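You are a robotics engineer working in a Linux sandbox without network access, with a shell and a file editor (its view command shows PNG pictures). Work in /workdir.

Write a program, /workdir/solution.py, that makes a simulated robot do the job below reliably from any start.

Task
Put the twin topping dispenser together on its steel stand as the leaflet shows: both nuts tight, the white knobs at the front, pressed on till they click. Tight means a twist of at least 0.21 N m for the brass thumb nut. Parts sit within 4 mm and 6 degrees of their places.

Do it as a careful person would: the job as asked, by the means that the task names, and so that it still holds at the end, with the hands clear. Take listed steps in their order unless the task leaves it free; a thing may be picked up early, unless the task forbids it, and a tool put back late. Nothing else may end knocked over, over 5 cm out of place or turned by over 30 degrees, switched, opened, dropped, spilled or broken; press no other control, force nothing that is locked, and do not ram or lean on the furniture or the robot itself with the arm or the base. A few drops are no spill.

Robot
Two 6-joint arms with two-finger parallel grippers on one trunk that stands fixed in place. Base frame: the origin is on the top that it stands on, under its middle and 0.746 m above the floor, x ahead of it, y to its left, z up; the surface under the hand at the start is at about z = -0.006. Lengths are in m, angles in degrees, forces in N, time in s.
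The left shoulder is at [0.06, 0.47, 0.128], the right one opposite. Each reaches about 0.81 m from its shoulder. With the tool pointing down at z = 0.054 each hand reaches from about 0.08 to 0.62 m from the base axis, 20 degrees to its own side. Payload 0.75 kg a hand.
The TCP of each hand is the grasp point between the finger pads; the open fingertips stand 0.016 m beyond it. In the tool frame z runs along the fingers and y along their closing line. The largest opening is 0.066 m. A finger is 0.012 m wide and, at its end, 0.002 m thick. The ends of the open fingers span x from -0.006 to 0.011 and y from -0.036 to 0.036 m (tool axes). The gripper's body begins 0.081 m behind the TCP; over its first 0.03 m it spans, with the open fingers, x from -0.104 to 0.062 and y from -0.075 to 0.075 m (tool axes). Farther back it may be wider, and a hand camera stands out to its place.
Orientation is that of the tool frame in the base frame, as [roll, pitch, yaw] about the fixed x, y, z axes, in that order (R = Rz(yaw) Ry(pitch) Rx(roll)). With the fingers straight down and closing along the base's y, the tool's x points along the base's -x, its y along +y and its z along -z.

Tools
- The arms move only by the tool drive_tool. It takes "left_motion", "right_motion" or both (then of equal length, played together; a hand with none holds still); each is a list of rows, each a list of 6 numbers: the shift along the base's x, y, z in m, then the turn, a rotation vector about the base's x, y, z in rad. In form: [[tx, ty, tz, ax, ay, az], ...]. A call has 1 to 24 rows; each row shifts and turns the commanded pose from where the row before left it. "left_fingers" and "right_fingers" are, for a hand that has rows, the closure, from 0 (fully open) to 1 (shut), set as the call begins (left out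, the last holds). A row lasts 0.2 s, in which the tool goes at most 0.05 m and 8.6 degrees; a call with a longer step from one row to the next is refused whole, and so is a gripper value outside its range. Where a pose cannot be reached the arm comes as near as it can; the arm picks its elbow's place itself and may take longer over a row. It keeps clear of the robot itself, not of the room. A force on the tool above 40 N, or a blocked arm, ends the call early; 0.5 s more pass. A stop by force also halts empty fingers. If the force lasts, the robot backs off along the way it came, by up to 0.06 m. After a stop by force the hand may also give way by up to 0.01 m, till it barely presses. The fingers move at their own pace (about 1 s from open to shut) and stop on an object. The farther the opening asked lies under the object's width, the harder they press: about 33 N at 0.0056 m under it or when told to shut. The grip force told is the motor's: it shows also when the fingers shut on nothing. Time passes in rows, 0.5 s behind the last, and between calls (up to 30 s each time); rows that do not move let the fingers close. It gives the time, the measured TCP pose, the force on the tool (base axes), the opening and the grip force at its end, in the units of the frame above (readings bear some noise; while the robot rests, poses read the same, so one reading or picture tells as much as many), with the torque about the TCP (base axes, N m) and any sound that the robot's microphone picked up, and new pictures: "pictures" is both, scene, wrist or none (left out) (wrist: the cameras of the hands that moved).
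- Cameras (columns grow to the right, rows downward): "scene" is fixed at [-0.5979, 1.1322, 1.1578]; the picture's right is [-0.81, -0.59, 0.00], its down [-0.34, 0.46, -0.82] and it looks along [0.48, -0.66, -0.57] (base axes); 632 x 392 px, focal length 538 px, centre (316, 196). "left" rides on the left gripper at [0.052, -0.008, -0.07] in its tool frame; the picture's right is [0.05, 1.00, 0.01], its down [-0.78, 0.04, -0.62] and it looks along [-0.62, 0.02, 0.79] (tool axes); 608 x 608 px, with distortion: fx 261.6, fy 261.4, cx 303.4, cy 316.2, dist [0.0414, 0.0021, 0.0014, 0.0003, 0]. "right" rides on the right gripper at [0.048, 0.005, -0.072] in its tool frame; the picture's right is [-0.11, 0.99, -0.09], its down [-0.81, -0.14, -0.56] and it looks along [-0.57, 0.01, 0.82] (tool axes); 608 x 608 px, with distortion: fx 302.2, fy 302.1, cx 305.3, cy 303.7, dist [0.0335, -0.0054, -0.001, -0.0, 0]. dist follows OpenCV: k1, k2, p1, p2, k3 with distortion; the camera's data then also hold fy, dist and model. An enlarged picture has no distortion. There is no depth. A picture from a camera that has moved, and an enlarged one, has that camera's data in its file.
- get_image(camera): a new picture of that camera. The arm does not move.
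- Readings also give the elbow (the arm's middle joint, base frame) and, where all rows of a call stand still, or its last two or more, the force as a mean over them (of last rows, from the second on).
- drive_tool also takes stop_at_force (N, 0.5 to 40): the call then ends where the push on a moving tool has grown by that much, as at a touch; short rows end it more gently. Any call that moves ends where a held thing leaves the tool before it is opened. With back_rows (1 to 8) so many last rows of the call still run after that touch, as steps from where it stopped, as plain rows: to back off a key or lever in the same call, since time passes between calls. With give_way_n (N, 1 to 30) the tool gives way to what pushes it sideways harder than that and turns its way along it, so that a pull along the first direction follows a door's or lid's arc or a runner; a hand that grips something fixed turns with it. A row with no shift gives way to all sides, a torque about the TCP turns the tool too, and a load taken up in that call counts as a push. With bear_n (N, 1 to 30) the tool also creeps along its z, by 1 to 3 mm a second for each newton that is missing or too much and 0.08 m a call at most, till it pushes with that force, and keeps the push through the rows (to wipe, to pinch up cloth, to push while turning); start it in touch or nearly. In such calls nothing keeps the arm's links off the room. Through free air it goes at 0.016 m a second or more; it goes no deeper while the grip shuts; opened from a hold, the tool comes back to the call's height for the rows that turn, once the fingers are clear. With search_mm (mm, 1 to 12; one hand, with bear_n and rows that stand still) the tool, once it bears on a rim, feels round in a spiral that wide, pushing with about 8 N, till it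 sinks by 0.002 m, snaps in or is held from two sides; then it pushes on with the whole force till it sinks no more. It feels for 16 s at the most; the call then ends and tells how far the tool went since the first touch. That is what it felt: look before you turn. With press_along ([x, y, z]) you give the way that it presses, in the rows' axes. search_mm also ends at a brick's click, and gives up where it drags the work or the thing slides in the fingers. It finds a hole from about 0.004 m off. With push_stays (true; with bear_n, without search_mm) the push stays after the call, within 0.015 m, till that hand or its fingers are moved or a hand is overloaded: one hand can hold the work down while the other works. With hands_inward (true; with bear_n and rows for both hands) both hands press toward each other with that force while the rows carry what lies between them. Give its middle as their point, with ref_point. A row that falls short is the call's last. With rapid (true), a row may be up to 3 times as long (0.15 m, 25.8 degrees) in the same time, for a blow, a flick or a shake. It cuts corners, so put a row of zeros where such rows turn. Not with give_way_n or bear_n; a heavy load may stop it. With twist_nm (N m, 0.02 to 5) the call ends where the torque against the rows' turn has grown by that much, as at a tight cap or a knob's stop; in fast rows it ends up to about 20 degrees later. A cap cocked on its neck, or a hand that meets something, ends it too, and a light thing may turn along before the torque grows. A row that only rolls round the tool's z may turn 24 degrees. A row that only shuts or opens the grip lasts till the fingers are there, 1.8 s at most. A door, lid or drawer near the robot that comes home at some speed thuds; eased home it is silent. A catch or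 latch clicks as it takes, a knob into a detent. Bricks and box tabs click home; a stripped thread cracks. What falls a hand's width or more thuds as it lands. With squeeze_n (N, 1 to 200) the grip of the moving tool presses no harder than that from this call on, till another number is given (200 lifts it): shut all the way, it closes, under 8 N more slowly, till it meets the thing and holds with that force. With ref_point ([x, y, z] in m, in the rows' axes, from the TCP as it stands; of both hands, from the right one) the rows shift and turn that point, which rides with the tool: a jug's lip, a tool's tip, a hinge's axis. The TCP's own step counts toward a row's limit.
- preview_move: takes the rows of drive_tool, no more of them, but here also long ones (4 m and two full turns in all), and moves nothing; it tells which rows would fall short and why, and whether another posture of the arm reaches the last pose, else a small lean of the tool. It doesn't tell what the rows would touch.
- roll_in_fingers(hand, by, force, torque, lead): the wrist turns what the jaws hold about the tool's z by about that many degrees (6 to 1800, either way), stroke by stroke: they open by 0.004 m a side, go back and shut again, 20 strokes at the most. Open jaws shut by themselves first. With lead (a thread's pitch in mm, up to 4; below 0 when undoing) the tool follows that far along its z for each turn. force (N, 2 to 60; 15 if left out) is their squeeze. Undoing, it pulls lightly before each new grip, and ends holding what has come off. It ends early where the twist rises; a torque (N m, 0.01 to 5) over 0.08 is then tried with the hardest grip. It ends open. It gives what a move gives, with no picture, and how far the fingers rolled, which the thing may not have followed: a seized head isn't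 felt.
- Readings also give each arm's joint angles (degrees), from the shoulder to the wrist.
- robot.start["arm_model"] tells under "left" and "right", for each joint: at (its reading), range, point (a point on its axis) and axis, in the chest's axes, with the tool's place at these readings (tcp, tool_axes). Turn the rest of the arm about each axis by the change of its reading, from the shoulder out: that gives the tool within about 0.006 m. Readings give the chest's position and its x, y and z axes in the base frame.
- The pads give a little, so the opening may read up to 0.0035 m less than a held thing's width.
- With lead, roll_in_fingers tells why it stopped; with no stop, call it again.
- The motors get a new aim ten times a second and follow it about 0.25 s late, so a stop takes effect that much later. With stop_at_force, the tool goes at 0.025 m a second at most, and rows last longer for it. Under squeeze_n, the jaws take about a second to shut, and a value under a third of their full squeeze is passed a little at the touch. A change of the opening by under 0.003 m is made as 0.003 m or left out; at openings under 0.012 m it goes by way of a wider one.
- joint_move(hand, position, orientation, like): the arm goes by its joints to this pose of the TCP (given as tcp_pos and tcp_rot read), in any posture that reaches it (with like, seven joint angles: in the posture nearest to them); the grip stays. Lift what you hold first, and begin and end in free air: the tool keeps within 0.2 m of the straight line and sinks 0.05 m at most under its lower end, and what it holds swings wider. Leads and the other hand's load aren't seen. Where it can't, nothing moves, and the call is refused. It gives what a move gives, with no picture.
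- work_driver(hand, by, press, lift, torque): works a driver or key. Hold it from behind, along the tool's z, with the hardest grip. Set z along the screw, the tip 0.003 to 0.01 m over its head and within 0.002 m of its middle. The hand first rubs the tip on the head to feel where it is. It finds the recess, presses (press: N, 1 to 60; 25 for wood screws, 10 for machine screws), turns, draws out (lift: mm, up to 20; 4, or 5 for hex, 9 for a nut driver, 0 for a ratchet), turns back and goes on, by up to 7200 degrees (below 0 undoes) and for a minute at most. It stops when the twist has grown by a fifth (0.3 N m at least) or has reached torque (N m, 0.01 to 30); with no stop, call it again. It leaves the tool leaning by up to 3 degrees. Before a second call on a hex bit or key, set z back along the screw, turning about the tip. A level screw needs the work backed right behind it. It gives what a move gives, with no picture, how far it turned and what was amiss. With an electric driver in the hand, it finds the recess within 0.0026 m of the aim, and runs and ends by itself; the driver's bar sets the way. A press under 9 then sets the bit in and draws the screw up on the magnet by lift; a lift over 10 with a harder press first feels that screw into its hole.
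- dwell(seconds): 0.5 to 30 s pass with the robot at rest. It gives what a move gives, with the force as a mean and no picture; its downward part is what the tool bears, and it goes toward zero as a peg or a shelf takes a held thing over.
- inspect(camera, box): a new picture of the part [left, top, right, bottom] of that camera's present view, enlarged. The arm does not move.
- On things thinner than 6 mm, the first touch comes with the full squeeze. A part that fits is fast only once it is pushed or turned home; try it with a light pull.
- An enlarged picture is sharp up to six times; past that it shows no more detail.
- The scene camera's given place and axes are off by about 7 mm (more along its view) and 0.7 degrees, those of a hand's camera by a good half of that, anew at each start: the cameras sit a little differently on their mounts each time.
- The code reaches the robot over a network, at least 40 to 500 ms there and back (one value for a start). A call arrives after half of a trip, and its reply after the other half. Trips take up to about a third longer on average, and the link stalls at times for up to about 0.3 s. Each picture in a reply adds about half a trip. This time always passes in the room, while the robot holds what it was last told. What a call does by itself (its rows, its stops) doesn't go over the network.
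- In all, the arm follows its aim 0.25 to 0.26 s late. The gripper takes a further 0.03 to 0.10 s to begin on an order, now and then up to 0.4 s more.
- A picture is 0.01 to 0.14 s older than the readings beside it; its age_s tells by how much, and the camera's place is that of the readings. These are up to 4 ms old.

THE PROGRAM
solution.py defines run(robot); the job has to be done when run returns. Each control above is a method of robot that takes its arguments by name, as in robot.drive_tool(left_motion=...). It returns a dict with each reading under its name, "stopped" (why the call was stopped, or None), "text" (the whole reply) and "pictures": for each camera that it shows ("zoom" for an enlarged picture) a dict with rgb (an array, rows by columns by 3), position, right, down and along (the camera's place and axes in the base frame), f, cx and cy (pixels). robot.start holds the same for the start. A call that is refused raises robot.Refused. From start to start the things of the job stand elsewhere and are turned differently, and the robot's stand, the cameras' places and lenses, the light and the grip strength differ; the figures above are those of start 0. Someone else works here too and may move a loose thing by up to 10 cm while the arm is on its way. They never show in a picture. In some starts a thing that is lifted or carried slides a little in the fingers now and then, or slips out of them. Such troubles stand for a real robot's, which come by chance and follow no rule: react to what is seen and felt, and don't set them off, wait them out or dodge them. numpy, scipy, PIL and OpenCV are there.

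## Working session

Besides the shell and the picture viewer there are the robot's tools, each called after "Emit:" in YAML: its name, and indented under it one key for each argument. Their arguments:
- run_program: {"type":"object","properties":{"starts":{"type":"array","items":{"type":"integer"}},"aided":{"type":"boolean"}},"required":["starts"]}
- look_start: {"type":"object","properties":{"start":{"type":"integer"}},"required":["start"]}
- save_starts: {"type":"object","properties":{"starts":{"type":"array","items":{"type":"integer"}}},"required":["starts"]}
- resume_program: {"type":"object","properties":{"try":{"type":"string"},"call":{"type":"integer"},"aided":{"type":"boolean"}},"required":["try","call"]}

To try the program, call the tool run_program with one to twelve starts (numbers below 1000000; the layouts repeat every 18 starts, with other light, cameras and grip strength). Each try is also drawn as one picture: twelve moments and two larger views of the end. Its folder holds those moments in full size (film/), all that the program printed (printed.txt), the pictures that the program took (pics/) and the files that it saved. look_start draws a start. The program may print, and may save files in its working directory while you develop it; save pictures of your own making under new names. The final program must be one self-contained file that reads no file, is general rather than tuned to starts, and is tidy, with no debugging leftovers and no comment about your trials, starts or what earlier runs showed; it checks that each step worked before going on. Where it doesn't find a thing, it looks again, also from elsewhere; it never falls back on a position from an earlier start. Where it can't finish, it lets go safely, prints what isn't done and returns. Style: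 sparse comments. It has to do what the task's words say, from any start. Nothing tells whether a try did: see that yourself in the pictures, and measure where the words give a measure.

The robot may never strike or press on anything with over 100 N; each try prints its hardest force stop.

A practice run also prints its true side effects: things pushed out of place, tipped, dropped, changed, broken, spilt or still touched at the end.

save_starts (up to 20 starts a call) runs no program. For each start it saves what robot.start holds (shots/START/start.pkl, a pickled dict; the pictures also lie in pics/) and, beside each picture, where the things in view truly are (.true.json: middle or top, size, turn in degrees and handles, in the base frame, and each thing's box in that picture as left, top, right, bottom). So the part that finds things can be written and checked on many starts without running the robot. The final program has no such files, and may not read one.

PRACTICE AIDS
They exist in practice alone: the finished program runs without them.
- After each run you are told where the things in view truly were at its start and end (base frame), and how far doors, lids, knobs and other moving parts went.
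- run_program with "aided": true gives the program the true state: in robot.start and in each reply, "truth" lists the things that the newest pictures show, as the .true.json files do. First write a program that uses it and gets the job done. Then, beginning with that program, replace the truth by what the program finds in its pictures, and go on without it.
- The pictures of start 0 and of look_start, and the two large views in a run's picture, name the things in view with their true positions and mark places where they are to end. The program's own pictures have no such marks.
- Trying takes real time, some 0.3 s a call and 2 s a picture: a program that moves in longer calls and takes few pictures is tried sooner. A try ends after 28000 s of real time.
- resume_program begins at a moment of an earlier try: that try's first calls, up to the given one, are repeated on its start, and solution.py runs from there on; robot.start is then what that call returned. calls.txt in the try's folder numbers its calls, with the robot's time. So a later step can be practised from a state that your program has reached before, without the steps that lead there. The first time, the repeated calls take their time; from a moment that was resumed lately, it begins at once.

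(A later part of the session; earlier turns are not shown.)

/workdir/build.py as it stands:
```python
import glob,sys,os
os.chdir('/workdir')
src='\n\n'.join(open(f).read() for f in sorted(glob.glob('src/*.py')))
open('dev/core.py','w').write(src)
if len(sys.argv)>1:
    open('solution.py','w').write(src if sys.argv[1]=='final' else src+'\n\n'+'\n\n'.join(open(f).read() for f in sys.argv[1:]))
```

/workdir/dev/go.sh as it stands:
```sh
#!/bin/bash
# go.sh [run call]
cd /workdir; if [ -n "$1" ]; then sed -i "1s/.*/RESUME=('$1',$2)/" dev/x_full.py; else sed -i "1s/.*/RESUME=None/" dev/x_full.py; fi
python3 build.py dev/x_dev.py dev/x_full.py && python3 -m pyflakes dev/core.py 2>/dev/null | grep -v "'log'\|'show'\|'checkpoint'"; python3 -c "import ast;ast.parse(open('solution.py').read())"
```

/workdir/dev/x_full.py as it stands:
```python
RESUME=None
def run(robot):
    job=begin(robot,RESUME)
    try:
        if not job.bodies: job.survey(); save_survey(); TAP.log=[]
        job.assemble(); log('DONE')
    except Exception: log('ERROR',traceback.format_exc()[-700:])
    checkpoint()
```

```bash
cd /workdir && cat src/65_plan.py src/45_find.py
```

```text
# ---------------------------------------------------------------- choosing grips and viewpoints

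# where the pads meet a part, the angle of the closing line to its y, its width there, how far
# from the fingertips it lies, and how much less that grip is liked
HOLDS = {"dish": [((0, y, 15), 90, 56, 8, abs(y) / 15) for y in (0, -28, 28, -55, 55)],
         "bridge": [((0, 0, 4), 90, 56, 9, 0)],
         "nut": [((0, 0, 10), across, 30, 7, 0) for across in range(0, 180, 20)],
         "chute": [((0, 0, 38), 90, 46, 10, 0), ((0, 0, 40), 0, 56, 12, 0.5)],
         "wheel": [((-1, 0, 19), 0, 24.3, 9, 0)],
         "hopper": [((x, 0, 106), 0, 56, 12, abs(x) / 80) for x in (0, -24, 24)],
         "knob": [((-1, 0, 0), 0, 34.4, 8, 0)],
         "lid": [((0, 0, 21.5), 0, 12, 6.5, 0), ((0, 0, 21.5), 90, 37, 6.5, 0.3)]}
HALF_TURN = [np.eye(4), turn(z=np.pi)]


class Grip:
    """A pose of the tool in a part's frame."""

    def __init__(self, shape, pose, width, cost):
        self.pose, self.width, self.cost = pose, width, cost
        points = apply(inv(pose), shape.points)
        self.depth = FINGERTIP - points[np.abs(points[:, 0]) < 0.025, 2].min()

    def opening(self, play):
        return min(self.width + play, OPENING)

    def backed(self, gap):
        """The pose drawn back till the fingertips are this far from the part."""
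        return self.pose @ shift(z=-self.depth - gap)


@functools.lru_cache(maxsize=None)
def grips_of(kind, scale):
    shape, grips = shape_of(kind, scale), []
    for (point, across, width, depth, cost), flip, lean in itertools.product(HOLDS[kind], (0, 180), range(-70, 71, 10)):
        pose = (shift(*np.multiply(point, MM * scale)) @ turn(z=(across + flip) * DEG) @ turn(y=-lean * DEG) @ DOWN
                @ shift(0 if kind == "nut" else -2 * MM, 0, depth * scale * MM - FINGERTIP))
        hand = hand_bodies(pose, (width * scale + 4) * MM)
        if all(gap_between(piece, (shape, np.eye(4)), MM) > 0.8 * MM for piece in hand):
            grips.append(Grip(shape, pose, width * MM * scale, cost + (lean / 60) ** 2))
    return grips


def same_poses(kind):
    """The turns of a part that make no difference in its seat."""
    if kind in ("wheel", "knob"):
        return [turn(x=angle * DEG) for angle in range(0, 360, 15)]
    return [turn(z=angle * DEG) for angle in range(0, 360, 20)] if kind == "nut" else HALF_TURN


def lazy_shortest(lengths, extra):
    """The shortest way from node 0 to node 1 and its length. What a leg costs extra is asked only when it matters."""
    asked = set()
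    while True:
        total, before = dijkstra(lengths, indices=0, return_predecessors=True)
        if total[1] == np.inf:
            return [], np.inf
        way = [1]
        while way[0]:
            way.insert(0, before[way[0]])
        fresh = [leg for leg in zip(way, way[1:]) if leg not in asked]
        if not fresh:
            return way, total[1]
        for leg in fresh:
            asked.add(leg)
            lengths[leg] += extra(*leg)
            if lengths[leg] == np.inf:
                break


def free_spots(rig, body, count=12):
    """Places on the table with room for a body, spread apart."""
    grid = level_grid(rig.table + 0.008, 0.02, (0.08, 0.52), (-0.48, 0.49)).reshape(-1, 3)
    room = np.full(len(grid), 0.07)
    for shape, pose in rig.fixtures + rig.rests + [(b.shape, b.placed) for b in rig.bodies if b is not body]:
        corners = apply(pose, shape.corners)
        sides = ConvexHull(corners[:, :2]).equations
        room = np.minimum(room, (grid[:, :2] @ sides[:, :2].T + sides[:, 2]).max(1) - norm(body.shape.high[:2]))
    chosen = []
    while len(chosen) < count and room.max() > 0.005:
        chosen.append(grid[np.argmax(room - 0.01 * norm(grid - [0.27, 0, 0]))])
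        room[norm(grid - chosen[-1]) < 0.11] = 0
    return [spot[:2] for spot in chosen]


def interim_poses(rig, body):
    """Where a body can be put down to be taken anew."""
    height = rig.table - body.shape.low[2]
    return [shift(*spot, height) @ turn(z=angle * DEG) for spot in free_spots(rig, body) for angle in range(0, 360, 30)]


def crowding(rig, arm, body, tools, width):
    """How tight the room is for a hand that works on a body in these poses; infinite if there is none."""
    skip, cost = (body, rig.other(arm)), 0
    for q in map(arm.readings, tools):
        fingers = rig.clearance(arm, q, width, skip, pieces=slice(2), enough=3 * MM)
        rest = rig.clearance(arm, q, width, skip, pieces=slice(2, 4), enough=20 * MM)
        if fingers < 0.8 * MM or rest < 5 * MM:
            return np.inf
        cost = max(cost, 2 - fingers / (3 * MM) - rest / (20 * MM))
    return cost


Transfer = collections.namedtuple("Transfer", "arm grip pose")


def transfers(rig, body, seats, approach):
    """The cheapest chain of transfers that brings a body to one of the seats, and its cost."""
    grips = grips_of(body.kind, rig.scale)
    hands = list(itertools.product(rig.arms, grips))
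    poses = np.array([body.placed] * 2 + seats + interim_poses(rig, body))
    count, seated = len(poses), slice(2, 2 + len(seats))
    near = shift(z=0.05) @ poses
    near[seated] = approach @ poses[seated]
    held, backed = np.array([(g.pose, g.backed(0.03)) for g in grips]).transpose(1, 0, 2, 3)
    tools = np.array([poses[:, None] @ held, near[:, None] @ held, poses[:, None] @ backed])
    costs = np.concatenate([arm.strain(tools).max(0) + [1 + g.cost / 2 for g in grips] for arm in rig.arms], 1)
    if body.kind == "nut":
        costs[seated, [g.pose[2, 2] > -0.999 for _, g in hands]] = np.inf
    if body.kind == "knob":
        levers = np.array([norm(apply(inv(seats[0]), arm.shoulder)[1:]) for arm, _ in hands])
        costs[seated] += 80 * np.maximum(levers - 0.47, 0) + [4 * (1 - g.pose[0, 2]) ** 2 for _, g in hands]
    # nodes: the body's pose, the end, the other poses, then each arm with each grip
    lengths = np.zeros((count + len(hands),) * 2)
    lengths[:count, count:] = np.where(costs < np.inf, costs, 0)
    lengths[count:, 2:count] = lengths[2:count, count:].T
    lengths[seated] = np.arange(len(lengths)) == 1

    @functools.lru_cache(maxsize=None)
    def extra(pose, hand):
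        if pose == 1:
            return 0
        arm, grip = hands[hand - count]
        width = grip.opening(7 * MM if 0 < pose < seated.stop else 12 * MM)
        return crowding(rig, arm, body, poses[pose] @ [grip.pose, grip.backed(0.02)], width)

    way, cost = lazy_shortest(csr_matrix(lengths), lambda *leg: extra(*sorted(leg)))
    return [Transfer(*hands[hand - count], poses[pose]) for hand, pose in zip(way[1:-1:2], way[2::2])], cost


def steadying_grip(rig, arm, body, pushed):
    """The grip on a body that leaves the other arm room, both where it is and at the joint angles it pushes toward."""
    other, options = rig.other(arm), []
    for grip in grips_of(body.kind, rig.scale):
        tools = body.placed @ [grip.pose, grip.backed(0.03)]
        cost = arm.strain(tools).max() + grip.cost / 2 + 15 * (tools[0] - body.placed)[0, 3]
        if cost < np.inf:
            own = robot_bodies(arm, arm.readings(tools[0]), OPENING)
            now, ahead = (min(gap_between(a, b, 0.04) for a in own for b in robot_bodies(other, q, other.width))
                          for q in (other.q, pushed))
            if now > 0.015:
                options.append((cost - 40 * ahead + crowding(rig, arm, body, tools, OPENING), grip))
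    cost, grip = min(options, key=lambda option: option[0], default=(np.inf, None))
    return grip if cost < np.inf else None


def aimed(arm, eye, point):
    """The tool's pose that puts its camera at the eye, with the point in view clear of the fingers."""
    frames = []
    for sight, up in ((unit(point - eye), [0, 0, 1]), (unit(np.array([-0.2, 0, 1])), [-1, 0, 0])):
        side = unit(np.cross(up, sight))
        frames.append(np.c_[side, np.cross(sight, side), sight])
    tool = shift(*eye)
    tool[:3, :3] = frames[0] @ frames[1].T
    return tool @ shift(*-arm.mount[:3, 3])


def sights(rig, arm, point, distance, rises):
    """The directions from which an arm can look at a point of the table, each with its joint angles."""
    for bearing, rise in itertools.product(range(0, 360, 30), rises):
        sight = direction(bearing * DEG, rise * DEG)
        tool = aimed(arm, point + distance * sight, point)
        if arm.strain(tool) < np.inf and rig.clearance(arm, arm.readings(tool), skip=[rig.other(arm)]) >= 0.03:
            yield sight, arm.readings(tool)


def viewpoints(rig, arm, bodies, spots, radius, count=2):
    """Joint angles from which an arm's camera sees most of these bodies around the spots, from differing sides."""
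    middle, other, options = np.mean(spots, 0), rig.other(arm), []
    blockers = [(b.shape, b.placed) for b in rig.bodies] + robot_bodies(other, other.q, other.width)
    groups = []
    for body, spot in itertools.product(bodies, spots):
        points = apply(body.placed, body.shape.points)
        points = points[norm(points - spot) < radius]
        groups += [points[::len(points) // 70 + 1]] * bool(len(points))
    for bearing, rise in itertools.product(np.arange(30, 200, 15) * DEG * arm.out, np.array([12, 25, 40, 55]) * DEG):
        sight = direction(bearing, rise)
        for distance in (0.22, 0.27, 0.33):
            tool = aimed(arm, middle + distance * sight, middle)
            if arm.strain(tool) < np.inf and tool[2, 3] > 0.16 and rig.clearance(arm, arm.readings(tool), enough=0.04) > 0.035:
                seen = [np.mean(~hidden(middle + distance * sight, points, blockers)) + 0.02 for points in groups]
                options.append((np.exp(np.mean(np.log(seen))) / np.sqrt(distance), sight, arm.readings(tool)))
                break
    chosen = []
    while options and len(chosen) < count:
        chosen.append(max(options, key=lambda o: o[0] * np.prod([norm(np.cross(o[1], c[1])) for c in chosen])))
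    return [q for _, _, q in chosen[::-1]]
# ---------------------------------------------------------------- finding things on the table

COUNTS = {"stand": 1, "bridge": 1, "leaflet": 1, "dish": 1, "wheel": 2, "nut": 2, "knob": 2, "lid": 2, "chute": 2, "hopper": 2}
# brightness, redness and blueness against the table's, each with its spread
COLOURS = {"table": ((0, 0, 0), (0.25, 0.04, 0.035)),
           "stand": ((0.45, 0.1, 0.08), (0.35, 0.09, 0.09)),
           "leaflet": ((0.3, 0.09, 0.05), (0.3, 0.09, 0.09)),
           "knob": ((0.55, 0.11, 0.08), (0.25, 0.09, 0.09)),
           "bridge": ((-0.4, -0.04, 0.4), (0.45, 0.15, 0.12)),
           "dish": ((-0.75, 0.09, 0.12), (0.45, 0.09, 0.09)),
           "lid": ((-0.6, 0.09, 0.12), (0.45, 0.09, 0.09)),
           "chute": ((-0.65, 0.05, 0.13), (0.45, 0.09, 0.09)),
           "hopper": ((-0.25, 0.05, 0.12), (0.3, 0.07, 0.07)),
           "wheel": ((-0.45, 1.05, 0.1), (0.5, 0.25, 0.22)),
           "nut": ((-0.3, 0.28, -0.8), (0.4, 0.22, 0.22))}
SURE = 0.36
HEIGHTS = {"bridge": 11.3, "wheel": 20, "knob": 22}


def top_colours(views, table):
    """The table and what lies on it, seen from above in the terms of COLOURS; not a number where no view shows it."""
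    grid, layers = level_grid(table + 18 * MM), []
    for view in views:
        pixels = view.project(grid)
        seen = view.shows(pixels, 2) & (sample(view.fingers, pixels) == 0) & (view.eye[2] - table > 0.5 * norm(grid - view.eye))
        layer = np.log(sample(view.rgb, pixels).astype(np.float32) + 8)
        if seen.any():
            green = layer[seen] @ [-1, 2, -1]
            layer -= np.median(layer[seen][green >= np.quantile(green, 0.3)], 0)
        layers.append(np.where(seen[..., None], layer, np.nan))
    layers = np.sort(layers, 0)
    median = np.take_along_axis(layers, (np.isfinite(layers).sum(0, keepdims=True) - 1) // 2, 0)[0]
    colours = median @ np.array([[1 / 3, 1, 0], [1 / 3, -1, -1], [1 / 3, 0, 1]])
    colours[..., 0] = np.maximum(colours[..., 0], -0.9)
    return colours


def table_area(colours):
    bare = cv2.morphologyEx(np.uint8(norm(colours / COLOURS["table"][1]) < 2), cv2.MORPH_OPEN, np.ones((5, 5)))
    patches = cv2.findContours(bare, cv2.RETR_EXTERNAL, cv2.CHAIN_APPROX_SIMPLE)[0]
    inner = [p for p in patches if cv2.contourArea(p) > 300 and np.abs(TOP_Y[0] + CELL * p[..., 0]).min() < 0.45]
    top = cv2.fillConvexPoly(np.zeros_like(bare), cv2.convexHull(np.concatenate(inner)), 1) if inner else bare
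    return cv2.dilate(top, np.ones((15, 15)))


def likeness(colours, kind):
    own, table = (np.exp(-0.5 * norm((colours - COLOURS[k][0]) / COLOURS[k][1]) ** 2) for k in (kind, "table"))
    return np.nan_to_num(own / (own + table + 0.1)).astype(np.float32)


def stamp(image, corners, origin, value):
    """Fills the ground under these corners in a map of the table."""
    cells = np.round((corners[:, :2] - origin) / CELL).astype(np.int32)
    return cv2.fillConvexPoly(image, cv2.convexHull(cells[:, ::-1].copy()), value)


def spots(like, shape, count):
    """The places and headings where a map of likeness best has this shape."""
    corners = shape.corners[shape.corners[:, 2] < 0.045]
    half = int(norm(corners[:, :2]).max() / CELL) + 6
    best, headings = np.full(like.shape, -1.0), np.zeros(like.shape)
    for angle in np.arange(-90, 90, 3 if shape.radius > 0.07 else 15) * DEG:
        inside = stamp(np.zeros((2 * half + 1,) * 2, np.float32), apply(turn(z=angle), corners), -half * CELL, 1)
        around = cv2.dilate(inside, np.ones((9, 9))) - inside
        score = cv2.filter2D(like, -1, inside / inside.sum() - 0.6 * around / around.sum(), borderType=cv2.BORDER_CONSTANT)
        best, headings = np.maximum(best, score), np.where(score > best, angle, headings)
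    grid = level_grid(0)
    for _ in range(count):
        peak = np.unravel_index(best.argmax(), best.shape)
        if best[peak] < 0.12:
            return
        yield grid[peak][:2], headings[peak]
        best[norm(grid - grid[peak]) < 0.035] = -1


def edge_field(view):
    """The picture's edges as their doubled directions, spread over a few pixels."""
    if view.field is None:
        dx, dy = (cv2.Sobel(view.tones, cv2.CV_32F, *order, scale=0.25) for order in ((1, 0), (0, 1)))
        doubled = np.stack([(dx * dx - dy * dy).sum(2), 2 * (dx * dy).sum(2)], -1)
        slope = np.sqrt(norm(doubled))
        strength = np.maximum(slope - view.grain, 0)
        clearness = strength / (cv2.dilate(strength, np.ones((5, 5))) + 2 * view.grain + 4)
        view.field = blur(unit(doubled) * clearness[..., None], 1.0)
    return view.field


def slide(body, views, reach):
    """Shifts a body over the table to where its outline best meets the edges, and tells how well."""
    steps = np.arange(-reach, reach + MM, 2 * MM)
    shifts = np.stack(np.meshgrid(steps, steps), -1).reshape(-1, 2).astype(np.float32)
    total, count = np.zeros(len(shifts)), 10
    for view in views:
        outline = Outline(view, body, gap=6)
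        if outline:
            points = outline.points()[:, None]
            motion = (view.project(points + np.eye(3)[:2] * MM) - view.project(points)).astype(np.float32) / MM
            x, y = outline.across.T
            field = sample(edge_field(view), outline.pixels[:, None].astype(np.float32) + shifts @ motion)
            total += np.einsum("psk,kp->s", field, np.float32([x * x - y * y, 2 * x * y]))
            count += len(outline)
    body.pose = shift(*shifts[total.argmax()]) @ body.pose
    return total.max() / count


def headings_to_try(kind, shape, guess):
    if kind in ("stand", "bridge", "dish", "leaflet"):
        return guess + np.arange(-5, 6) * DEG
    whole = {"nut": DEG, "wheel": 2 * np.pi}.get(kind, np.pi)
    return np.arange(0, whole, 5 * MM / norm(shape.high[:2]))


def match(kind, shape, poses, views, others, reach):
    """The body that fits best from these rough poses."""
    trials = [Body(kind, shape, pose) for pose in poses]
    views = best_views(trials[0], views, others, 7)
    if not views:
        return trials[0]
    trials = sorted(trials, key=lambda body: -slide(body, views[:4], reach))[:4]
    for body in trials:
        fit({body: LYING}, views, others, 2 * MM, 0.5 * MM)
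        body.agreement = agreement(body, views, others)
    return max(trials, key=lambda body: body.agreement)


def find(kind, count, scale, table, colours, views, others, fixtures):
    """Up to so many bodies of a kind that are not among the others."""
    shape, like = shape_of(kind, scale), likeness(colours, kind)
    if kind != "leaflet":
        like *= table_area(colours)
    for taken, pose in fixtures + [(b.shape, b.placed) for b in others]:
        corners = apply(pose, taken.corners)
        if corners[:, 2].min() < table + 0.045:
            stamp(like, corners[corners[:, 2] < table + 0.045], (TOP_X[0], TOP_Y[0]), 0)
    found = []
    for place, guess in spots(like, shape, 14):
        level = shift(*place, table + HEIGHTS.get(kind, 0) * MM * scale)
        if len(found) < count and all(apart(level, b.pose)[0] > 0.75 * shape.radius for b in found):
            poses = [level @ turn(z=angle) for angle in headings_to_try(kind, shape, guess)]
            body = match(kind, shape, poses, views, others + found, np.clip(shape.radius / 3, 0.014, 0.04))
            if body.agreement > SURE and all(apart(body.pose, b.pose)[0] > 0.025 for b in others + found):
                found.append(body)
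    return found


def bored_end(knob, view):
    """Toward which end of its x a knob is open, told by whether the end in view has a dark middle."""
    end = np.sign(apply(inv(knob.pose), view.eye)[0])
    rings = apply(ALONG_X, np.array([circle(radius, 13 * end) for radius in (3, 11.5)]) * knob.shape.high[0] / 13)
    middle, rim = np.median(sample(view.rgb, view.project(apply(knob.pose, rings))).mean(2), 1)
    log("bore", middle / rim, end)
    return end if middle < 0.88 * rim else -end


def rough_scale(kinds, table, colours, views):
    """The scale that these kinds of large things share."""
    scales = np.arange(0.89, 1.135, 0.01).round(2)
    scores = np.zeros(len(scales))
    for kind in kinds:
        shape = shape_of(kind, 1.0)
        for place, guess in spots(likeness(colours, kind), shape, 1):
            level = shift(*place, table + HEIGHTS.get(kind, 0) * MM)
            trials = [Body(kind, shape, level @ turn(z=angle)) for angle in headings_to_try(kind, shape, guess)]
            near = best_views(trials[0], views, [], 4)
            pose = max(trials, key=lambda body: slide(body, near, 0.036)).pose
            scores += [slide(Body(kind, shape_of(kind, scale), pose), near, 0.036) for scale in scales]
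    return scales[scores.argmax()]


def growth(bodies, views, others):
    """By what factor the pictures show these bodies larger than their shapes."""
    moment, weight = 0.0, 1e-9
    for body, view in itertools.product(bodies, views):
        outline = Outline(view, body, others)
        if outline:
            miss, trust = outline.search(5).misses(2)
            effect = np.sum(outline.gradients() * (outline.points() - body.pose[:3, 3]), 1)
            moment, weight = moment + trust @ (effect * miss), weight + trust @ effect ** 2
    return 1 + moment / weight
```

```bash
cd /workdir && dev/go.sh; free -m; nproc
```

```text
               total        used        free      shared  buff/cache   available
Mem:            3984         334        3670          13         201        3650
Swap:              0           0           0
2
```

Emit:
run_program:
  starts: [0,1,3,4,5,6]

```text
start 0: the program ran to its end; ended at 46 s after 35 calls; force stops 0; side effects: none; picture: runs/031_start0/film.png
truly, at the start (base frame, m): spill dish middle [0.198, -0.482, 0.005], turned -87.0 degrees; dispenser bridge middle [0.199, -0.047, 0.009], turned 95.0 degrees; topping chute middle [0.219, 0.401, 0.023], turned -151.0 degrees; paddle wheel middle [0.246, 0.307, 0.016], turned -50.0 degrees; topping hopper middle [0.464, 0.275, 0.061], turned -59.0 degrees; hopper lid middle [0.421, 0.395, 0.009], turned 61.0 degrees; topping chute middle [0.201, -0.253, 0.023], turned 165.0 degrees; paddle wheel middle [0.437, -0.245, 0.016], turned -74.0 degrees; topping hopper middle [0.549, 0.019, 0.061], turned -171.0 degrees; hopper lid middle [0.424, -0.492, 0.009], turned -27.0 degrees; brass thumb nut middle [0.196, 0.168, 0.002], turned -92.0 degrees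; paddle knob middle [0.133, 0.293, 0.018], turned -130.0 degrees; brass thumb nut middle [0.342, -0.26, 0.002], turned -88.0 degrees; paddle knob middle [0.091, 0.229, 0.017], turned 55.0 degrees; knob rest middle [0.114, 0.259, -0.001], turned -119.0 degrees
truly, at the end (base frame, m): spill dish middle [0.198, -0.482, 0.005], turned -87.0 degrees; dispenser bridge middle [0.199, -0.047, 0.009], turned 95.0 degrees; topping chute middle [0.219, 0.401, 0.023], turned -151.0 degrees; paddle wheel middle [0.246, 0.307, 0.016], turned -50.0 degrees; topping hopper middle [0.464, 0.275, 0.061], turned -59.0 degrees; hopper lid middle [0.421, 0.395, 0.009], turned 61.0 degrees; topping chute middle [0.201, -0.253, 0.023], turned 165.0 degrees; paddle wheel middle [0.437, -0.245, 0.016], turned -74.0 degrees; topping hopper middle [0.549, 0.019, 0.061], turned -171.0 degrees; hopper lid middle [0.424, -0.492, 0.009], turned -27.0 degrees; brass thumb nut middle [0.196, 0.168, 0.002], turned -92.0 degrees; paddle knob middle [0.133, 0.293, 0.018], turned -130.0 degrees; brass thumb nut middle [0.342, -0.26, 0.002], turned -88.0 degrees; paddle knob middle [0.091, 0.229, 0.017], turned 55.0 degrees; knob rest middle [0.114, 0.259, -0.001], turned -119.0 degrees; bridge rest middle [0.197, -0.054, -0.001], turned -86.0 degrees
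35 ERROR Traceback (most recent call last):
  File "solution.py", line 1857, in run
    job.assemble(); log('DONE')
    ~~~~~~~~~~~~^^
  File "solution.py", line 1774, in assemble
    self.install(kinds[0])
    ~~~~~~~~~~~~^^^^^^^^^^
  File "solution.py", line 1743, in install
    body, side, ((arm, grip, pose), *later) = self.choose(kind)
                                              ~~~~~~~~~~~^^^^^^
  File "solution.py", line 1738, in choose
    raise Failed(f"no hand can bring a {kind} to its seat")
<run_path>.Failed: no hand can bring a dish to its seat

start 1: the program ran to its end; ended at 292 s after 169 calls; force stops 0; side effects: topping dish is still touched; picture: runs/031_start1/film.png
truly, at the start (base frame, m): spill dish middle [0.148, -0.291, 0.0], turned -80.0 degrees; dispenser bridge middle [0.261, 0.046, 0.006], turned 99.0 degrees; topping chute middle [0.033, 0.266, 0.017], turned -104.0 degrees; paddle wheel middle [0.356, 0.422, 0.01], turned -71.0 degrees; topping hopper middle [0.559, 0.331, 0.053], turned -73.0 degrees; hopper lid middle [0.544, 0.131, 0.004], turned 153.0 degrees; topping chute middle [0.491, -0.177, 0.017], turned 124.0 degrees; paddle wheel middle [0.327, -0.232, 0.01], turned -55.0 degrees; topping hopper middle [0.522, -0.327, 0.053], turned 134.0 degrees; hopper lid middle [0.502, -0.041, 0.004], turned 15.0 degrees; brass thumb nut middle [0.293, 0.282, -0.002], turned -86.0 degrees; paddle knob middle [0.238, 0.445, 0.012], turned -88.0 degrees; brass thumb nut middle [0.144, 0.001, -0.002], turned -12.0 degrees; paddle knob middle [0.244, 0.372, 0.012], turned 92.0 degrees; dispenser stand middle [0.374, 0.061, 0.053], turned -85.0 degrees; bridge rest middle [0.249, 0.049, -0.004], turned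 -85.0 degrees
truly, at the end (base frame, m): spill dish middle [0.377, 0.061, 0.017], turned -84.0 degrees; dispenser bridge middle [0.261, 0.046, 0.006], turned 99.0 degrees; topping chute middle [0.033, 0.266, 0.017], turned -104.0 degrees; paddle wheel middle [0.356, 0.422, 0.01], turned -71.0 degrees; topping hopper middle [0.559, 0.331, 0.053], turned -73.0 degrees; hopper lid middle [0.544, 0.131, 0.004], turned 153.0 degrees; topping chute middle [0.491, -0.177, 0.017], turned 124.0 degrees; paddle wheel middle [0.327, -0.232, 0.01], turned -55.0 degrees; topping hopper middle [0.522, -0.327, 0.053], turned 134.0 degrees; hopper lid middle [0.502, -0.041, 0.004], turned 15.0 degrees; brass thumb nut middle [0.293, 0.282, -0.002], turned -86.0 degrees; paddle knob middle [0.238, 0.445, 0.012], turned -88.0 degrees; brass thumb nut middle [0.144, 0.001, -0.002], turned -12.0 degrees; paddle knob middle [0.244, 0.372, 0.012], turned 92.0 degrees; dispenser stand middle [0.374, 0.061, 0.053], turned -85.0 degrees; bridge rest middle [0.249, 0.049, -0.004], turned -85.0 degrees
38 LOST a dish has been moved
169 ERROR Traceback (most recent call last):
  File "solution.py", line 1857, in run
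    job.assemble(); log('DONE')
    ~~~~~~~~~~~~^^
  File "solution.py", line 1774, in assemble
    self.install(kinds[0])
    ~~~~~~~~~~~~^^^^^^^^^^
  File "solution.py", line 1754, in install
    self.lower_in(body, side, arm, pose)
    ~~~~~~~~~~~~~^^^^^^^^^^^^^^^^^^^^^^^
  File "solution.py", line 1630, in lower_in
    raise Failed(f"a {kind} does not go into its seat")
<run_path>.Failed: a dish does not go into its seat

start 3: the program ran to its end; ended at 773 s after 362 calls; force stops 0; side effects: topping paddle0 is still touched; picture: runs/031_start3/film.png
truly, at the start (base frame, m): spill dish middle [0.157, -0.207, 0.009], turned -178.0 degrees; dispenser bridge middle [0.268, 0.043, 0.015], turned 88.0 degrees; topping chute middle [0.516, 0.027, 0.028], turned 52.0 degrees; paddle wheel middle [0.519, 0.368, 0.02], turned -125.0 degrees; topping hopper middle [0.558, 0.206, 0.066], turned 25.0 degrees; hopper lid middle [0.432, 0.256, 0.014], turned 144.0 degrees; topping chute middle [0.237, -0.32, 0.028], turned -113.0 degrees; paddle wheel middle [0.336, -0.342, 0.02], turned -112.0 degrees; topping hopper middle [0.421, -0.208, 0.066], turned 101.0 degrees; hopper lid middle [0.442, -0.37, 0.014], turned 173.0 degrees; brass thumb nut middle [0.177, 0.153, 0.007], turned 79.0 degrees; paddle knob middle [0.198, 0.332, 0.021], turned 78.0 degrees; brass thumb nut middle [0.133, -0.003, 0.007], turned 32.0 degrees; paddle knob middle [0.183, 0.261, 0.021], turned 78.0 degrees; dispenser stand middle [0.39, 0.029, 0.066], turned -93.0 degrees; bridge rest middle [0.268, 0.043, 0.005], turned -92.0 degrees
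truly, at the end (base frame, m): spill dish middle [0.39, 0.03, 0.023], turned -94.0 degrees; dispenser bridge middle [0.389, 0.029, 0.116], turned 87.0 degrees; topping chute middle [0.393, 0.082, 0.127], turned 87.0 degrees; paddle wheel middle [0.387, 0.075, 0.168], turned -93.0 degrees; topping hopper middle [0.558, 0.206, 0.066], turned 25.0 degrees; hopper lid middle [0.432, 0.256, 0.014], turned 144.0 degrees; topping chute middle [0.385, -0.025, 0.124], turned 87.0 degrees; paddle wheel middle [0.336, -0.342, 0.02], turned -112.0 degrees; topping hopper middle [0.421, -0.208, 0.066], turned 101.0 degrees; hopper lid middle [0.442, -0.37, 0.014], turned 173.0 degrees; brass thumb nut middle [0.397, 0.163, 0.129], turned -88.0 degrees; paddle knob middle [0.198, 0.332, 0.021], turned 78.0 degrees; brass thumb nut middle [0.382, -0.106, 0.129], turned -3.0 degrees; paddle knob middle [0.183, 0.261, 0.021], turned 78.0 degrees; dispenser stand middle [0.39, 0.029, 0.066], turned -93.0 degrees; bridge rest middle [0.268, 0.043, 0.005], turned -92.0 degrees
362 ERROR Traceback (most recent call last):
  File "solution.py", line 1857, in run
    job.assemble(); log('DONE')
    ~~~~~~~~~~~~^^
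  File "solution.py", line 1774, in assemble
    self.install(kinds[0])
    ~~~~~~~~~~~~^^^^^^^^^^
  File "solution.py", line 1754, in install
    self.lower_in(body, side, arm, pose)
    ~~~~~~~~~~~~~^^^^^^^^^^^^^^^^^^^^^^^
  File "solution.py", line 1630, in lower_in
    raise Failed(f"a {kind} does not go into its seat")
<run_path>.Failed: a wheel does not go into its seat

start 4: the program ran to its end; ended at 621 s after 219 calls; force stops 0; side effects: none; picture: runs/031_start4/film.png
truly, at the start (base frame, m): spill dish middle [0.11, -0.31, 0.007], turned -41.0 degrees; dispenser bridge middle [0.267, 0.078, 0.014], turned 94.0 degrees; topping chute middle [0.496, 0.39, 0.024], turned -133.0 degrees; paddle wheel middle [0.41, 0.451, 0.017], turned -93.0 degrees; topping hopper middle [0.515, 0.515, 0.06], turned 93.0 degrees; hopper lid middle [0.291, 0.543, 0.011], turned 9.0 degrees; topping chute middle [0.291, -0.347, 0.024], turned 23.0 degrees; paddle wheel middle [0.338, -0.254, 0.017], turned -87.0 degrees; topping hopper middle [0.491, -0.214, 0.06], turned -44.0 degrees; hopper lid middle [0.476, -0.351, 0.011], turned -67.0 degrees; brass thumb nut middle [0.267, 0.306, 0.005], turned -77.0 degrees; paddle knob middle [0.191, 0.313, 0.019], turned -33.0 degrees; brass thumb nut middle [0.246, -0.107, 0.005], turned 99.0 degrees; paddle knob middle [0.152, 0.254, 0.019], turned -33.0 degrees; dispenser stand middle [0.385, 0.073, 0.06], turned -90.0 degrees; bridge rest middle [0.267, 0.078, 0.003], turned -86.0 degrees
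truly, at the end (base frame, m): spill dish middle [0.177, -0.371, 0.007], turned -40.0 degrees; dispenser bridge middle [0.267, 0.078, 0.014], turned 94.0 degrees; topping chute middle [0.496, 0.39, 0.024], turned -133.0 degrees; paddle wheel middle [0.41, 0.451, 0.017], turned -93.0 degrees; topping hopper middle [0.515, 0.515, 0.06], turned 93.0 degrees; hopper lid middle [0.291, 0.543, 0.011], turned 9.0 degrees; topping chute middle [0.291, -0.347, 0.024], turned 23.0 degrees; paddle wheel middle [0.338, -0.254, 0.017], turned -87.0 degrees; topping hopper middle [0.491, -0.214, 0.06], turned -44.0 degrees; hopper lid middle [0.476, -0.351, 0.011], turned -67.0 degrees; brass thumb nut middle [0.267, 0.306, 0.005], turned -77.0 degrees; paddle knob middle [0.191, 0.313, 0.019], turned -33.0 degrees; brass thumb nut middle [0.246, -0.107, 0.005], turned 99.0 degrees; paddle knob middle [0.152, 0.254, 0.019], turned -33.0 degrees; knob rest middle [0.172, 0.283, 0.001], turned -123.0 degrees; bridge rest middle [0.267, 0.078, 0.003], turned -86.0 degrees
39 LOST a dish has been moved
59 LOST a dish was not gripped
80 LOST a dish was not gripped
101 LOST a dish was not gripped
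122 LOST a dish was not gripped
143 LOST a dish was not gripped
165 LOST a dish was not gripped
186 LOST a dish was not gripped
207 LOST a dish was not gripped
219 ERROR Traceback (most recent call last):
  File "solution.py", line 1857, in run
    job.assemble(); log('DONE')
    ~~~~~~~~~~~~^^
  File "solution.py", line 1772, in assemble
    raise Failed(f"too many tries with a {kinds[0]}")
<run_path>.Failed: too many tries with a dish

start 5: the program ran to its end; ended at 676 s after 266 calls; force stops 0; side effects: none; picture: runs/031_start5/film.png
truly, at the start (base frame, m): spill dish middle [0.077, -0.305, 0.009], turned 161.0 degrees; dispenser bridge middle [0.133, 0.01, 0.016], turned 90.0 degrees; topping chute middle [0.252, 0.461, 0.026], turned 161.0 degrees; paddle wheel middle [0.294, 0.321, 0.019], turned -71.0 degrees; topping hopper middle [0.49, 0.115, 0.061], turned -109.0 degrees; hopper lid middle [0.448, 0.307, 0.013], turned -100.0 degrees; topping chute middle [0.121, -0.232, 0.026], turned -127.0 degrees; paddle wheel middle [0.219, -0.322, 0.019], turned -100.0 degrees; topping hopper middle [0.262, -0.186, 0.061], turned -83.0 degrees; hopper lid middle [0.37, -0.249, 0.013], turned -123.0 degrees; brass thumb nut middle [0.189, 0.259, 0.008], turned -111.0 degrees; paddle knob middle [0.136, 0.292, 0.022], turned 104.0 degrees; brass thumb nut middle [0.193, -0.121, 0.008], turned -93.0 degrees; paddle knob middle [0.135, 0.218, 0.021], turned 97.0 degrees; dispenser stand middle [0.308, 0.039, 0.061], turned -85.0 degrees; bridge rest middle [0.141, 0.02, 0.006], turned -93.0 degrees
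truly, at the end (base frame, m): spill dish middle [0.077, -0.305, 0.009], turned 161.0 degrees; dispenser bridge middle [0.133, 0.01, 0.016], turned 90.0 degrees; topping chute middle [0.252, 0.461, 0.026], turned 161.0 degrees; paddle wheel middle [0.294, 0.321, 0.019], turned -71.0 degrees; topping hopper middle [0.49, 0.115, 0.061], turned -109.0 degrees; hopper lid middle [0.448, 0.307, 0.013], turned -100.0 degrees; topping chute middle [0.121, -0.232, 0.026], turned -127.0 degrees; paddle wheel middle [0.219, -0.322, 0.019], turned -100.0 degrees; topping hopper middle [0.262, -0.186, 0.061], turned -83.0 degrees; hopper lid middle [0.37, -0.249, 0.013], turned -123.0 degrees; brass thumb nut middle [0.189, 0.259, 0.008], turned -111.0 degrees; paddle knob middle [0.136, 0.292, 0.022], turned 104.0 degrees; brass thumb nut middle [0.193, -0.121, 0.008], turned -93.0 degrees; paddle knob middle [0.135, 0.218, 0.021], turned 97.0 degrees; bridge rest middle [0.141, 0.02, 0.006], turned -93.0 degrees; dispenser stand middle [0.308, 0.039, 0.061], turned -85.0 degrees
50 LOST a dish was not gripped
76 LOST a dish was not gripped
102 LOST a dish was not gripped
128 LOST a dish was not gripped
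154 LOST a dish was not gripped
180 LOST a dish was not gripped
203 LOST a dish was not gripped
229 LOST a dish was not gripped
255 LOST a dish was not gripped
266 ERROR Traceback (most recent call last):
  File "solution.py", line 1857, in run
    job.assemble(); log('DONE')
    ~~~~~~~~~~~~^^
  File "solution.py", line 1772, in assemble
    raise Failed(f"too many tries with a {kinds[0]}")
<run_path>.Failed: too many tries with a dish

start 6: the program ran to its end; ended at 533 s after 225 calls; force stops 0; side effects: none; picture: runs/031_start6/film.png
truly, at the start (base frame, m): spill dish middle [0.393, -0.424, 0.001], turned 36.0 degrees; dispenser bridge middle [0.198, 0.033, 0.008], turned 80.0 degrees; topping chute middle [0.552, 0.257, 0.017], turned -129.0 degrees; paddle wheel middle [0.37, 0.327, 0.011], turned -58.0 degrees; topping hopper middle [0.484, 0.149, 0.051], turned -147.0 degrees; hopper lid middle [0.511, 0.328, 0.005], turned 115.0 degrees; topping chute middle [0.522, -0.031, 0.017], turned 153.0 degrees; paddle wheel middle [0.307, -0.181, 0.011], turned -80.0 degrees; topping hopper middle [0.446, -0.15, 0.051], turned 105.0 degrees; hopper lid middle [0.193, -0.237, 0.005], turned -166.0 degrees; brass thumb nut middle [0.287, 0.255, -0.001], turned 51.0 degrees; paddle knob middle [0.244, 0.449, 0.013], turned -23.0 degrees; brass thumb nut middle [0.211, -0.132, -0.001], turned 15.0 degrees; paddle knob middle [0.218, 0.383, 0.013], turned 68.0 degrees; dispenser stand middle [0.369, 0.044, 0.051], turned -83.0 degrees; bridge rest middle [0.205, 0.059, -0.002], turned -105.0 degrees
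truly, at the end (base frame, m): spill dish middle [0.371, 0.043, 0.013], turned 96.0 degrees; dispenser bridge middle [0.371, 0.045, 0.095], turned 96.0 degrees; topping chute middle [0.552, 0.257, 0.017], turned -129.0 degrees; paddle wheel middle [0.37, 0.327, 0.011], turned -58.0 degrees; topping hopper middle [0.484, 0.149, 0.051], turned -147.0 degrees; hopper lid middle [0.511, 0.328, 0.005], turned 115.0 degrees; topping chute middle [0.522, -0.031, 0.017], turned 153.0 degrees; paddle wheel middle [0.307, -0.181, 0.011], turned -80.0 degrees; topping hopper middle [0.446, -0.15, 0.051], turned 105.0 degrees; hopper lid middle [0.193, -0.237, 0.005], turned -166.0 degrees; brass thumb nut middle [0.36, 0.163, 0.112], turned 27.0 degrees; paddle knob middle [0.244, 0.449, 0.013], turned -23.0 degrees; brass thumb nut middle [0.384, -0.074, 0.107], turned 30.0 degrees; paddle knob middle [0.218, 0.383, 0.013], turned 68.0 degrees; bridge rest middle [0.205, 0.059, -0.002], turned -105.0 degrees; dispenser stand middle [0.372, 0.044, 0.051], turned -84.0 degrees
211 LOST a nut fell off its stud
225 ERROR Traceback (most recent call last):
  File "solution.py", line 1857, in run
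    job.assemble(); log('DONE')
    ~~~~~~~~~~~~^^
  File "solution.py", line 1774, in assemble
    self.install(kinds[0])
    ~~~~~~~~~~~~^^^^^^^^^^
  File "solution.py", line 1743, in install
    body, side, ((arm, grip, pose), *later) = self.choose(kind)
                                              ~~~~~~~~~~~^^^^^^
  File "solution.py", line 1736, in choose
    pair = min(pairs, key=lambda pair: plans[pair][1])
ValueError: min() iterable argument is empty
```

```bash
cd /workdir/runs; for s in 0 1; do echo "== $s"; head -70 031_start$s/log.txt | cut -c1-260; done
```

```text
== 0
35 1.07 -0.00574 3301 [('stand', 0.69), ('bridge', 0.62), ('leaflet', 0.56), ('dish', 0.53), ('wheel', 0.62), ('wheel', 0.61), ('nut', 0.66), ('nut', 0.62), ('knob', 0.65), ('knob', 0.56), ('lid', 0.58), ('lid', 0.52), ('chute', 0.57), ('chute', 0.61), ('hoppe
35 checkpoint 125 s cpu 31 MB 518
35 ERROR Traceback (most recent call last):
  File "solution.py", line 1857, in run
    job.assemble(); log('DONE')
    ~~~~~~~~~~~~^^
  File "solution.py", line 1774, in assemble
    self.install(kinds[0])
    ~~~~~~~~~~~~^^^^^^^^^^
  File "solution.py", line 1743, in install
    body, side, ((arm, grip, pose), *later) = self.choose(kind)
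                                              ~~~~~~~~~~~^^^^^^
  File "solution.py", line 1738, in choose
    raise Failed(f"no hand can bring a {kind} to its seat")
<run_path>.Failed: no hand can bring a dish to its seat

35 checkpoint 126 s cpu 32 MB 518
== 1
35 1.01 -0.00918 4168 [('stand', 0.66), ('bridge', 0.61), ('leaflet', 0.38), ('dish', 0.55), ('wheel', 0.64), ('wheel', 0.63), ('nut', 0.6), ('nut', 0.61), ('knob', 0.57), ('knob', 0.56), ('lid', 0.5), ('lid', 0.53), ('chute', 0.6), ('chute', 0.54), ('hopper',
35 checkpoint 118 s cpu 30 MB 491
35 == dish 0 right 0 lean 20 0.0564 [56.0, 50.0, 53.0, 12.0, 61.0, -47.0]
38 look [2.0 -0.7 -0.6 | 0.0 -0.0 0.9] 0.116
38 LOST a dish has been moved
50 again 4 [(array([ 0.19, -0.22, -0.01]), 0.5488436812955606)]
50 checkpoint 166 s cpu 33 MB 491
50 == dish 0 right 0 lean 20 0.0564 [56.0, 50.0, 53.0, 12.0, 61.0, -47.0]
53 look [-0.1 1.5 -1.5 | -0.0 -0.0 -0.3] 0.554
58 width 0.0558 0.0564 [-0.5 -0.0 -1.2 | -0.1 -0.1 0.0]
70 measure [0.2 -4.1 1.8 | -0.4 1.2 -0.1] [0.3 -0.6 0.0 | 0.0 0.0 -0.2] [0.65, 0.58, 0.56, 0.57, 0.5, 0.78, 0.79, 0.69, 0.6, 0.69]
70 at [-1.1 -4.4 10.8 | -1.0 1.6 -0.3] 8.87 12.8
80 trim 8 [0.0 0.3 0.0] [0.1 -0.1 -1.5 | 0.2 0.1 0.0]
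85 measure [-0.3 1.1 0.1 | -0.7 -0.0 -0.5] [0.0 1.0 0.0 | 0.0 0.0 0.2] [0.57, 0.61, 0.5, 0.74, 0.61, 0.73]
85 at [-0.6 -1.4 2.3 | -1.1 0.2 -0.5] 0.532 4.02
90 trim 2 [0.3 -0.1 0.1] [0.1 -0.3 0.2 | 0.0 -0.3 0.1]
95 measure [-0.0 0.4 0.1 | 0.5 -0.6 0.0] [-0.0 0.2 0.0 | 0.0 0.0 -0.0] [0.6, 0.59, 0.5, 0.76, 0.56, 0.74]
95 at [-1.1 1.5 2.3 | 0.6 -0.5 -0.1] 1.27 3.31
106 trim 8 [-0.5 -0.3 0.1] [-0.3 0.3 1.9 | 0.2 0.2 0.0]
111 measure [0.6 0.7 -1.0 | -1.1 0.1 -0.1] [-0.5 -0.1 0.0 | 0.0 0.0 -0.2] [0.66, 0.61, 0.5, 0.71, 0.61, 0.66]
111 at [3.2 1.8 2.5 | -0.7 -0.1 0.0] 1.4 3.54
115 trim 1 [-0.0 -0.2 -0.1] [0.4 0.7 6.0 | 0.2 -0.1 -0.0]
120 measure [-0.8 -0.1 1.7 | 0.6 -1.1 0.2] [0.3 -0.7 0.0 | 0.0 0.0 0.0] [0.62, 0.53, 0.49, 0.76, 0.59, 0.76]
120 at [-0.7 6.3 2.9 | 1.2 -1.6 0.1] 0.603 5.24
128 trim 5 [0.1 -0.1 -0.1] [0.5 0.6 4.4 | -0.1 0.1 -0.1]
133 measure [0.4 0.0 -0.6 | -0.5 0.5 -0.3] [0.3 0.5 0.0 | 0.0 0.0 0.2] [0.65, 0.56, 0.5, 0.76, 0.63, 0.75]
133 at [-0.8 0.6 0.9 | -0.7 1.3 -0.6] -0.623 2.45
138 measure [-0.1 -0.7 -0.1 | 0.1 1.0 0.0] [0.1 0.2 0.0 | 0.0 0.0 0.1] [0.56, 0.59, 0.5, 0.8, 0.6, 0.74]
138 at [-1.7 -1.1 1.6 | 0.4 1.4 -0.6] 0.194 3.05
144 trim 3 [0.3 -0.2 -0.0] [0.5 0.3 4.9 | 0.3 -0.1 0.0]
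149 measure [-0.1 1.3 -0.2 | -1.9 -0.2 -0.2] [-0.1 0.6 0.0 | 0.0 0.0 -0.0] [0.62, 0.53, 0.5, 0.75, 0.61, 0.72]
149 at [-0.3 1.0 1.4 | -1.9 0.6 -0.3] -1.62 4.49
156 trim 4 [0.1 0.2 -0.0] [0.2 0.0 -0.0 | 0.1 -0.1 -0.0]
161 measure [-0.1 -0.3 0.4 | -0.9 0.0 -0.0] [-0.0 -0.4 -0.0 | 0.0 0.0 -0.0] [0.62, 0.55, 0.49, 0.74, 0.61, 0.74]
161 at [-1.3 1.3 2.1 | -0.6 0.5 -0.3] 1.07 3.19
167 trim 3 [0.3 0.0 0.2] [0.3 -0.0 1.1 | 0.1 -0.3 0.1]
169 ERROR Traceback (most recent call last):
  File "solution.py", line 1857, in run
    job.assemble(); log('DONE')
    ~~~~~~~~~~~~^^
  File "solution.py", line 1774, in assemble
    self.install(kinds[0])
    ~~~~~~~~~~~~^^^^^^^^^^
  File "solution.py", line 1754, in install
    self.lower_in(body, side, arm, pose)
    ~~~~~~~~~~~~~^^^^^^^^^^^^^^^^^^^^^^^
  File "solution.py", line 1630, in lower_in
    raise Failed(f"a {kind} does not go into its seat")
<run_path>.Failed: a dish does not go into its seat

169 checkpoint 342 s cpu 44 MB 491
```

```bash
cd /workdir/runs; for s in 4 5; do echo "== $s"; head -24 031_start$s/log.txt | cut -c1-330; done
```

```text
== 4
35 1.01 -0.00414 5804 [('stand', 0.69), ('bridge', 0.61), ('leaflet', 0.37), ('dish', 0.5), ('wheel', 0.61), ('wheel', 0.61), ('nut', 0.65), ('nut', 0.65), ('knob', 0.57), ('knob', 0.56), ('lid', 0.47), ('lid', 0.57), ('chute', 0.54), ('chute', 0.51), ('hopper', 0.52), ('hopper', 0.55)]
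35 checkpoint 121 s cpu 31 MB 481
35 == dish 0 right 1 lean 20 0.0566 [83.0, 30.0, 92.0, -14.0, 81.0, -7.0]
39 look [1.6 -1.8 -2.4 | 0.0 0.0 -0.3] 0.225
39 LOST a dish has been moved
50 again 4 [(array([ 0.18, -0.36, -0.01]), 0.43165688277059455)]
50 checkpoint 166 s cpu 33 MB 481
50 == dish 0 right 1 lean 20 0.0566 [83.0, 35.0, 83.0, -14.0, 85.0, -6.0]
52 look [0.6 -3.1 -0.2 | -0.0 -0.0 -0.4] 0.571
54   > drive_tool right hand out of reach, approached as far as the arm can: row 2 (row 2: the arm would meet the robot's body; short by 0.003 m and 0.0 degrees)
55   > drive_tool right hand out of reach, approached as far as the arm can: row 2 (row 2: the arm would meet the robot's body; short by 0.012 m and 1.0 degrees)
56   > drive_tool right hand out of reach, approached as far as the arm can: row 1 (row 1: the arm would meet the robot's body; short by 0.006 m and 1.0 degrees)
57 width 0 0.0566 [2.4 -5.7 31.7 | 0.4 1.2 0.6]
59 LOST a dish was not gripped
71 again 4 [(array([ 0.18, -0.36, -0.01]), 0.4237231498869402)]
71 checkpoint 206 s cpu 35 MB 481
71 == dish 0 right 1 lean 20 0.0566 [83.0, 35.0, 83.0, -14.0, 85.0, -6.0]
73 look [0.3 -3.6 -1.0 | -0.0 -0.0 -1.5] 0.58
75   > drive_tool right hand out of reach, approached as far as the arm can: row 2 (row 2: the arm would meet the robot's body; short by 0.004 m and 0.0 degrees)
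76   > drive_tool right hand out of reach, approached as far as the arm can: row 1 (row 1: the arm would meet the robot's body; short by 0.008 m and 0.0 degrees)
77   > drive_tool right hand out of reach, approached as far as the arm can: row 2 (row 2: the arm would meet the robot's body; short by 0.012 m and 1.0 degrees)
78 width 0 0.0566 [1.8 -7.0 30.2 | 0.2 0.6 0.7]
80 LOST a dish was not gripped
92 again 4 [(array([ 0.18, -0.36, -0.01]), 0.41572321802680595)]
== 5
35 0.972 -0.00102 3290 [('stand', 0.68), ('bridge', 0.63), ('leaflet', 0.36), ('dish', 0.47), ('wheel', 0.62), ('wheel', 0.61), ('nut', 0.63), ('nut', 0.63), ('knob', 0.55), ('knob', 0.56), ('lid', 0.62), ('lid', 0.57), ('chute', 0.57), ('chute', 0.61), ('hopper', 0.54), ('hopper', 0.65)]
35 checkpoint 135 s cpu 33 MB 511
35 == dish 0 right 0 lean 10 0.0544 [62.0, 44.0, 60.0, 6.0, 70.0, -33.0]
38 look [-0.5 0.3 1.1 | -0.0 0.0 -0.1] 0.655
39   > drive_tool right hand out of reach, approached as far as the arm can: row 2 (row 2: the arm would meet the robot's body; short by 0.008 m and 0.0 degrees)
40   > drive_tool right hand out of reach, approached as far as the arm can: row 1 (row 1: the arm would meet the robot's body; short by 0.006 m and 1.0 degrees)
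41   > drive_tool right hand out of reach, approached as far as the arm can: row 1 (row 1: the arm would meet the robot's body; short by 0.006 m and 1.0 degrees)
42   > drive_tool right hand out of reach, approached as far as the arm can: row 1 (row 1: the arm would meet the robot's body; short by 0.006 m and 1.0 degrees)
43   > drive_tool right hand out of reach, approached as far as the arm can: row 1 (row 1: the arm would meet the robot's body; short by 0.007 m and 1.0 degrees)
44   > drive_tool right hand out of reach, approached as far as the arm can: row 1 (row 1: the arm would meet the robot's body; short by 0.006 m and 1.0 degrees)
45   > drive_tool right hand out of reach, approached as far as the arm can: row 2 (row 2: the arm would meet the robot's body; short by 0.006 m and 0.0 degrees)
46   > drive_tool right hand out of reach, approached as far as the arm can: row 2 (row 2: the arm would meet the robot's body; short by 0.01 m and 0.0 degrees)
47   > drive_tool right hand out of reach, approached as far as the arm can: row 5 (row 5: the arm would meet the robot's body; short by 0.005 m and 0.0 degrees)
48 width 0 0.0544 [-3.2 -5.7 40.8 | -1.2 -1.1 -0.5]
50 LOST a dish was not gripped
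61 again 4 [(array([ 0.08, -0.3 , -0.  ]), 0.5238995370188255)]
61 checkpoint 189 s cpu 36 MB 511
61 == dish 0 right 0 lean 10 0.0544 [62.0, 44.0, 60.0, 6.0, 70.0, -33.0]
64 look [-0.7 -0.5 0.1 | -0.0 0.0 0.2] 0.655
65   > drive_tool right hand out of reach, approached as far as the arm can: row 2 (row 2: the arm would meet the robot's body; short by 0.004 m and 0.0 degrees)
66   > drive_tool right hand out of reach, approached as far as the arm can: row 1 (row 1: the arm would meet the robot's body; short by 0.004 m and 1.0 degrees)
67   > drive_tool right hand out of reach, approached as far as the arm can: row 1 (row 1: the arm would meet the robot's body; short by 0.004 m and 0.0 degrees)
68   > drive_tool right hand out of reach, approached as far as the arm can: row 1 (row 1: the arm would meet the robot's body; short by 0.004 m and 0.0 degrees)
69   > drive_tool right hand out of reach, approached as far as the arm can: row 1 (row 1: the arm would meet the robot's body; short by 0.003 m and 0.0 degrees)
```

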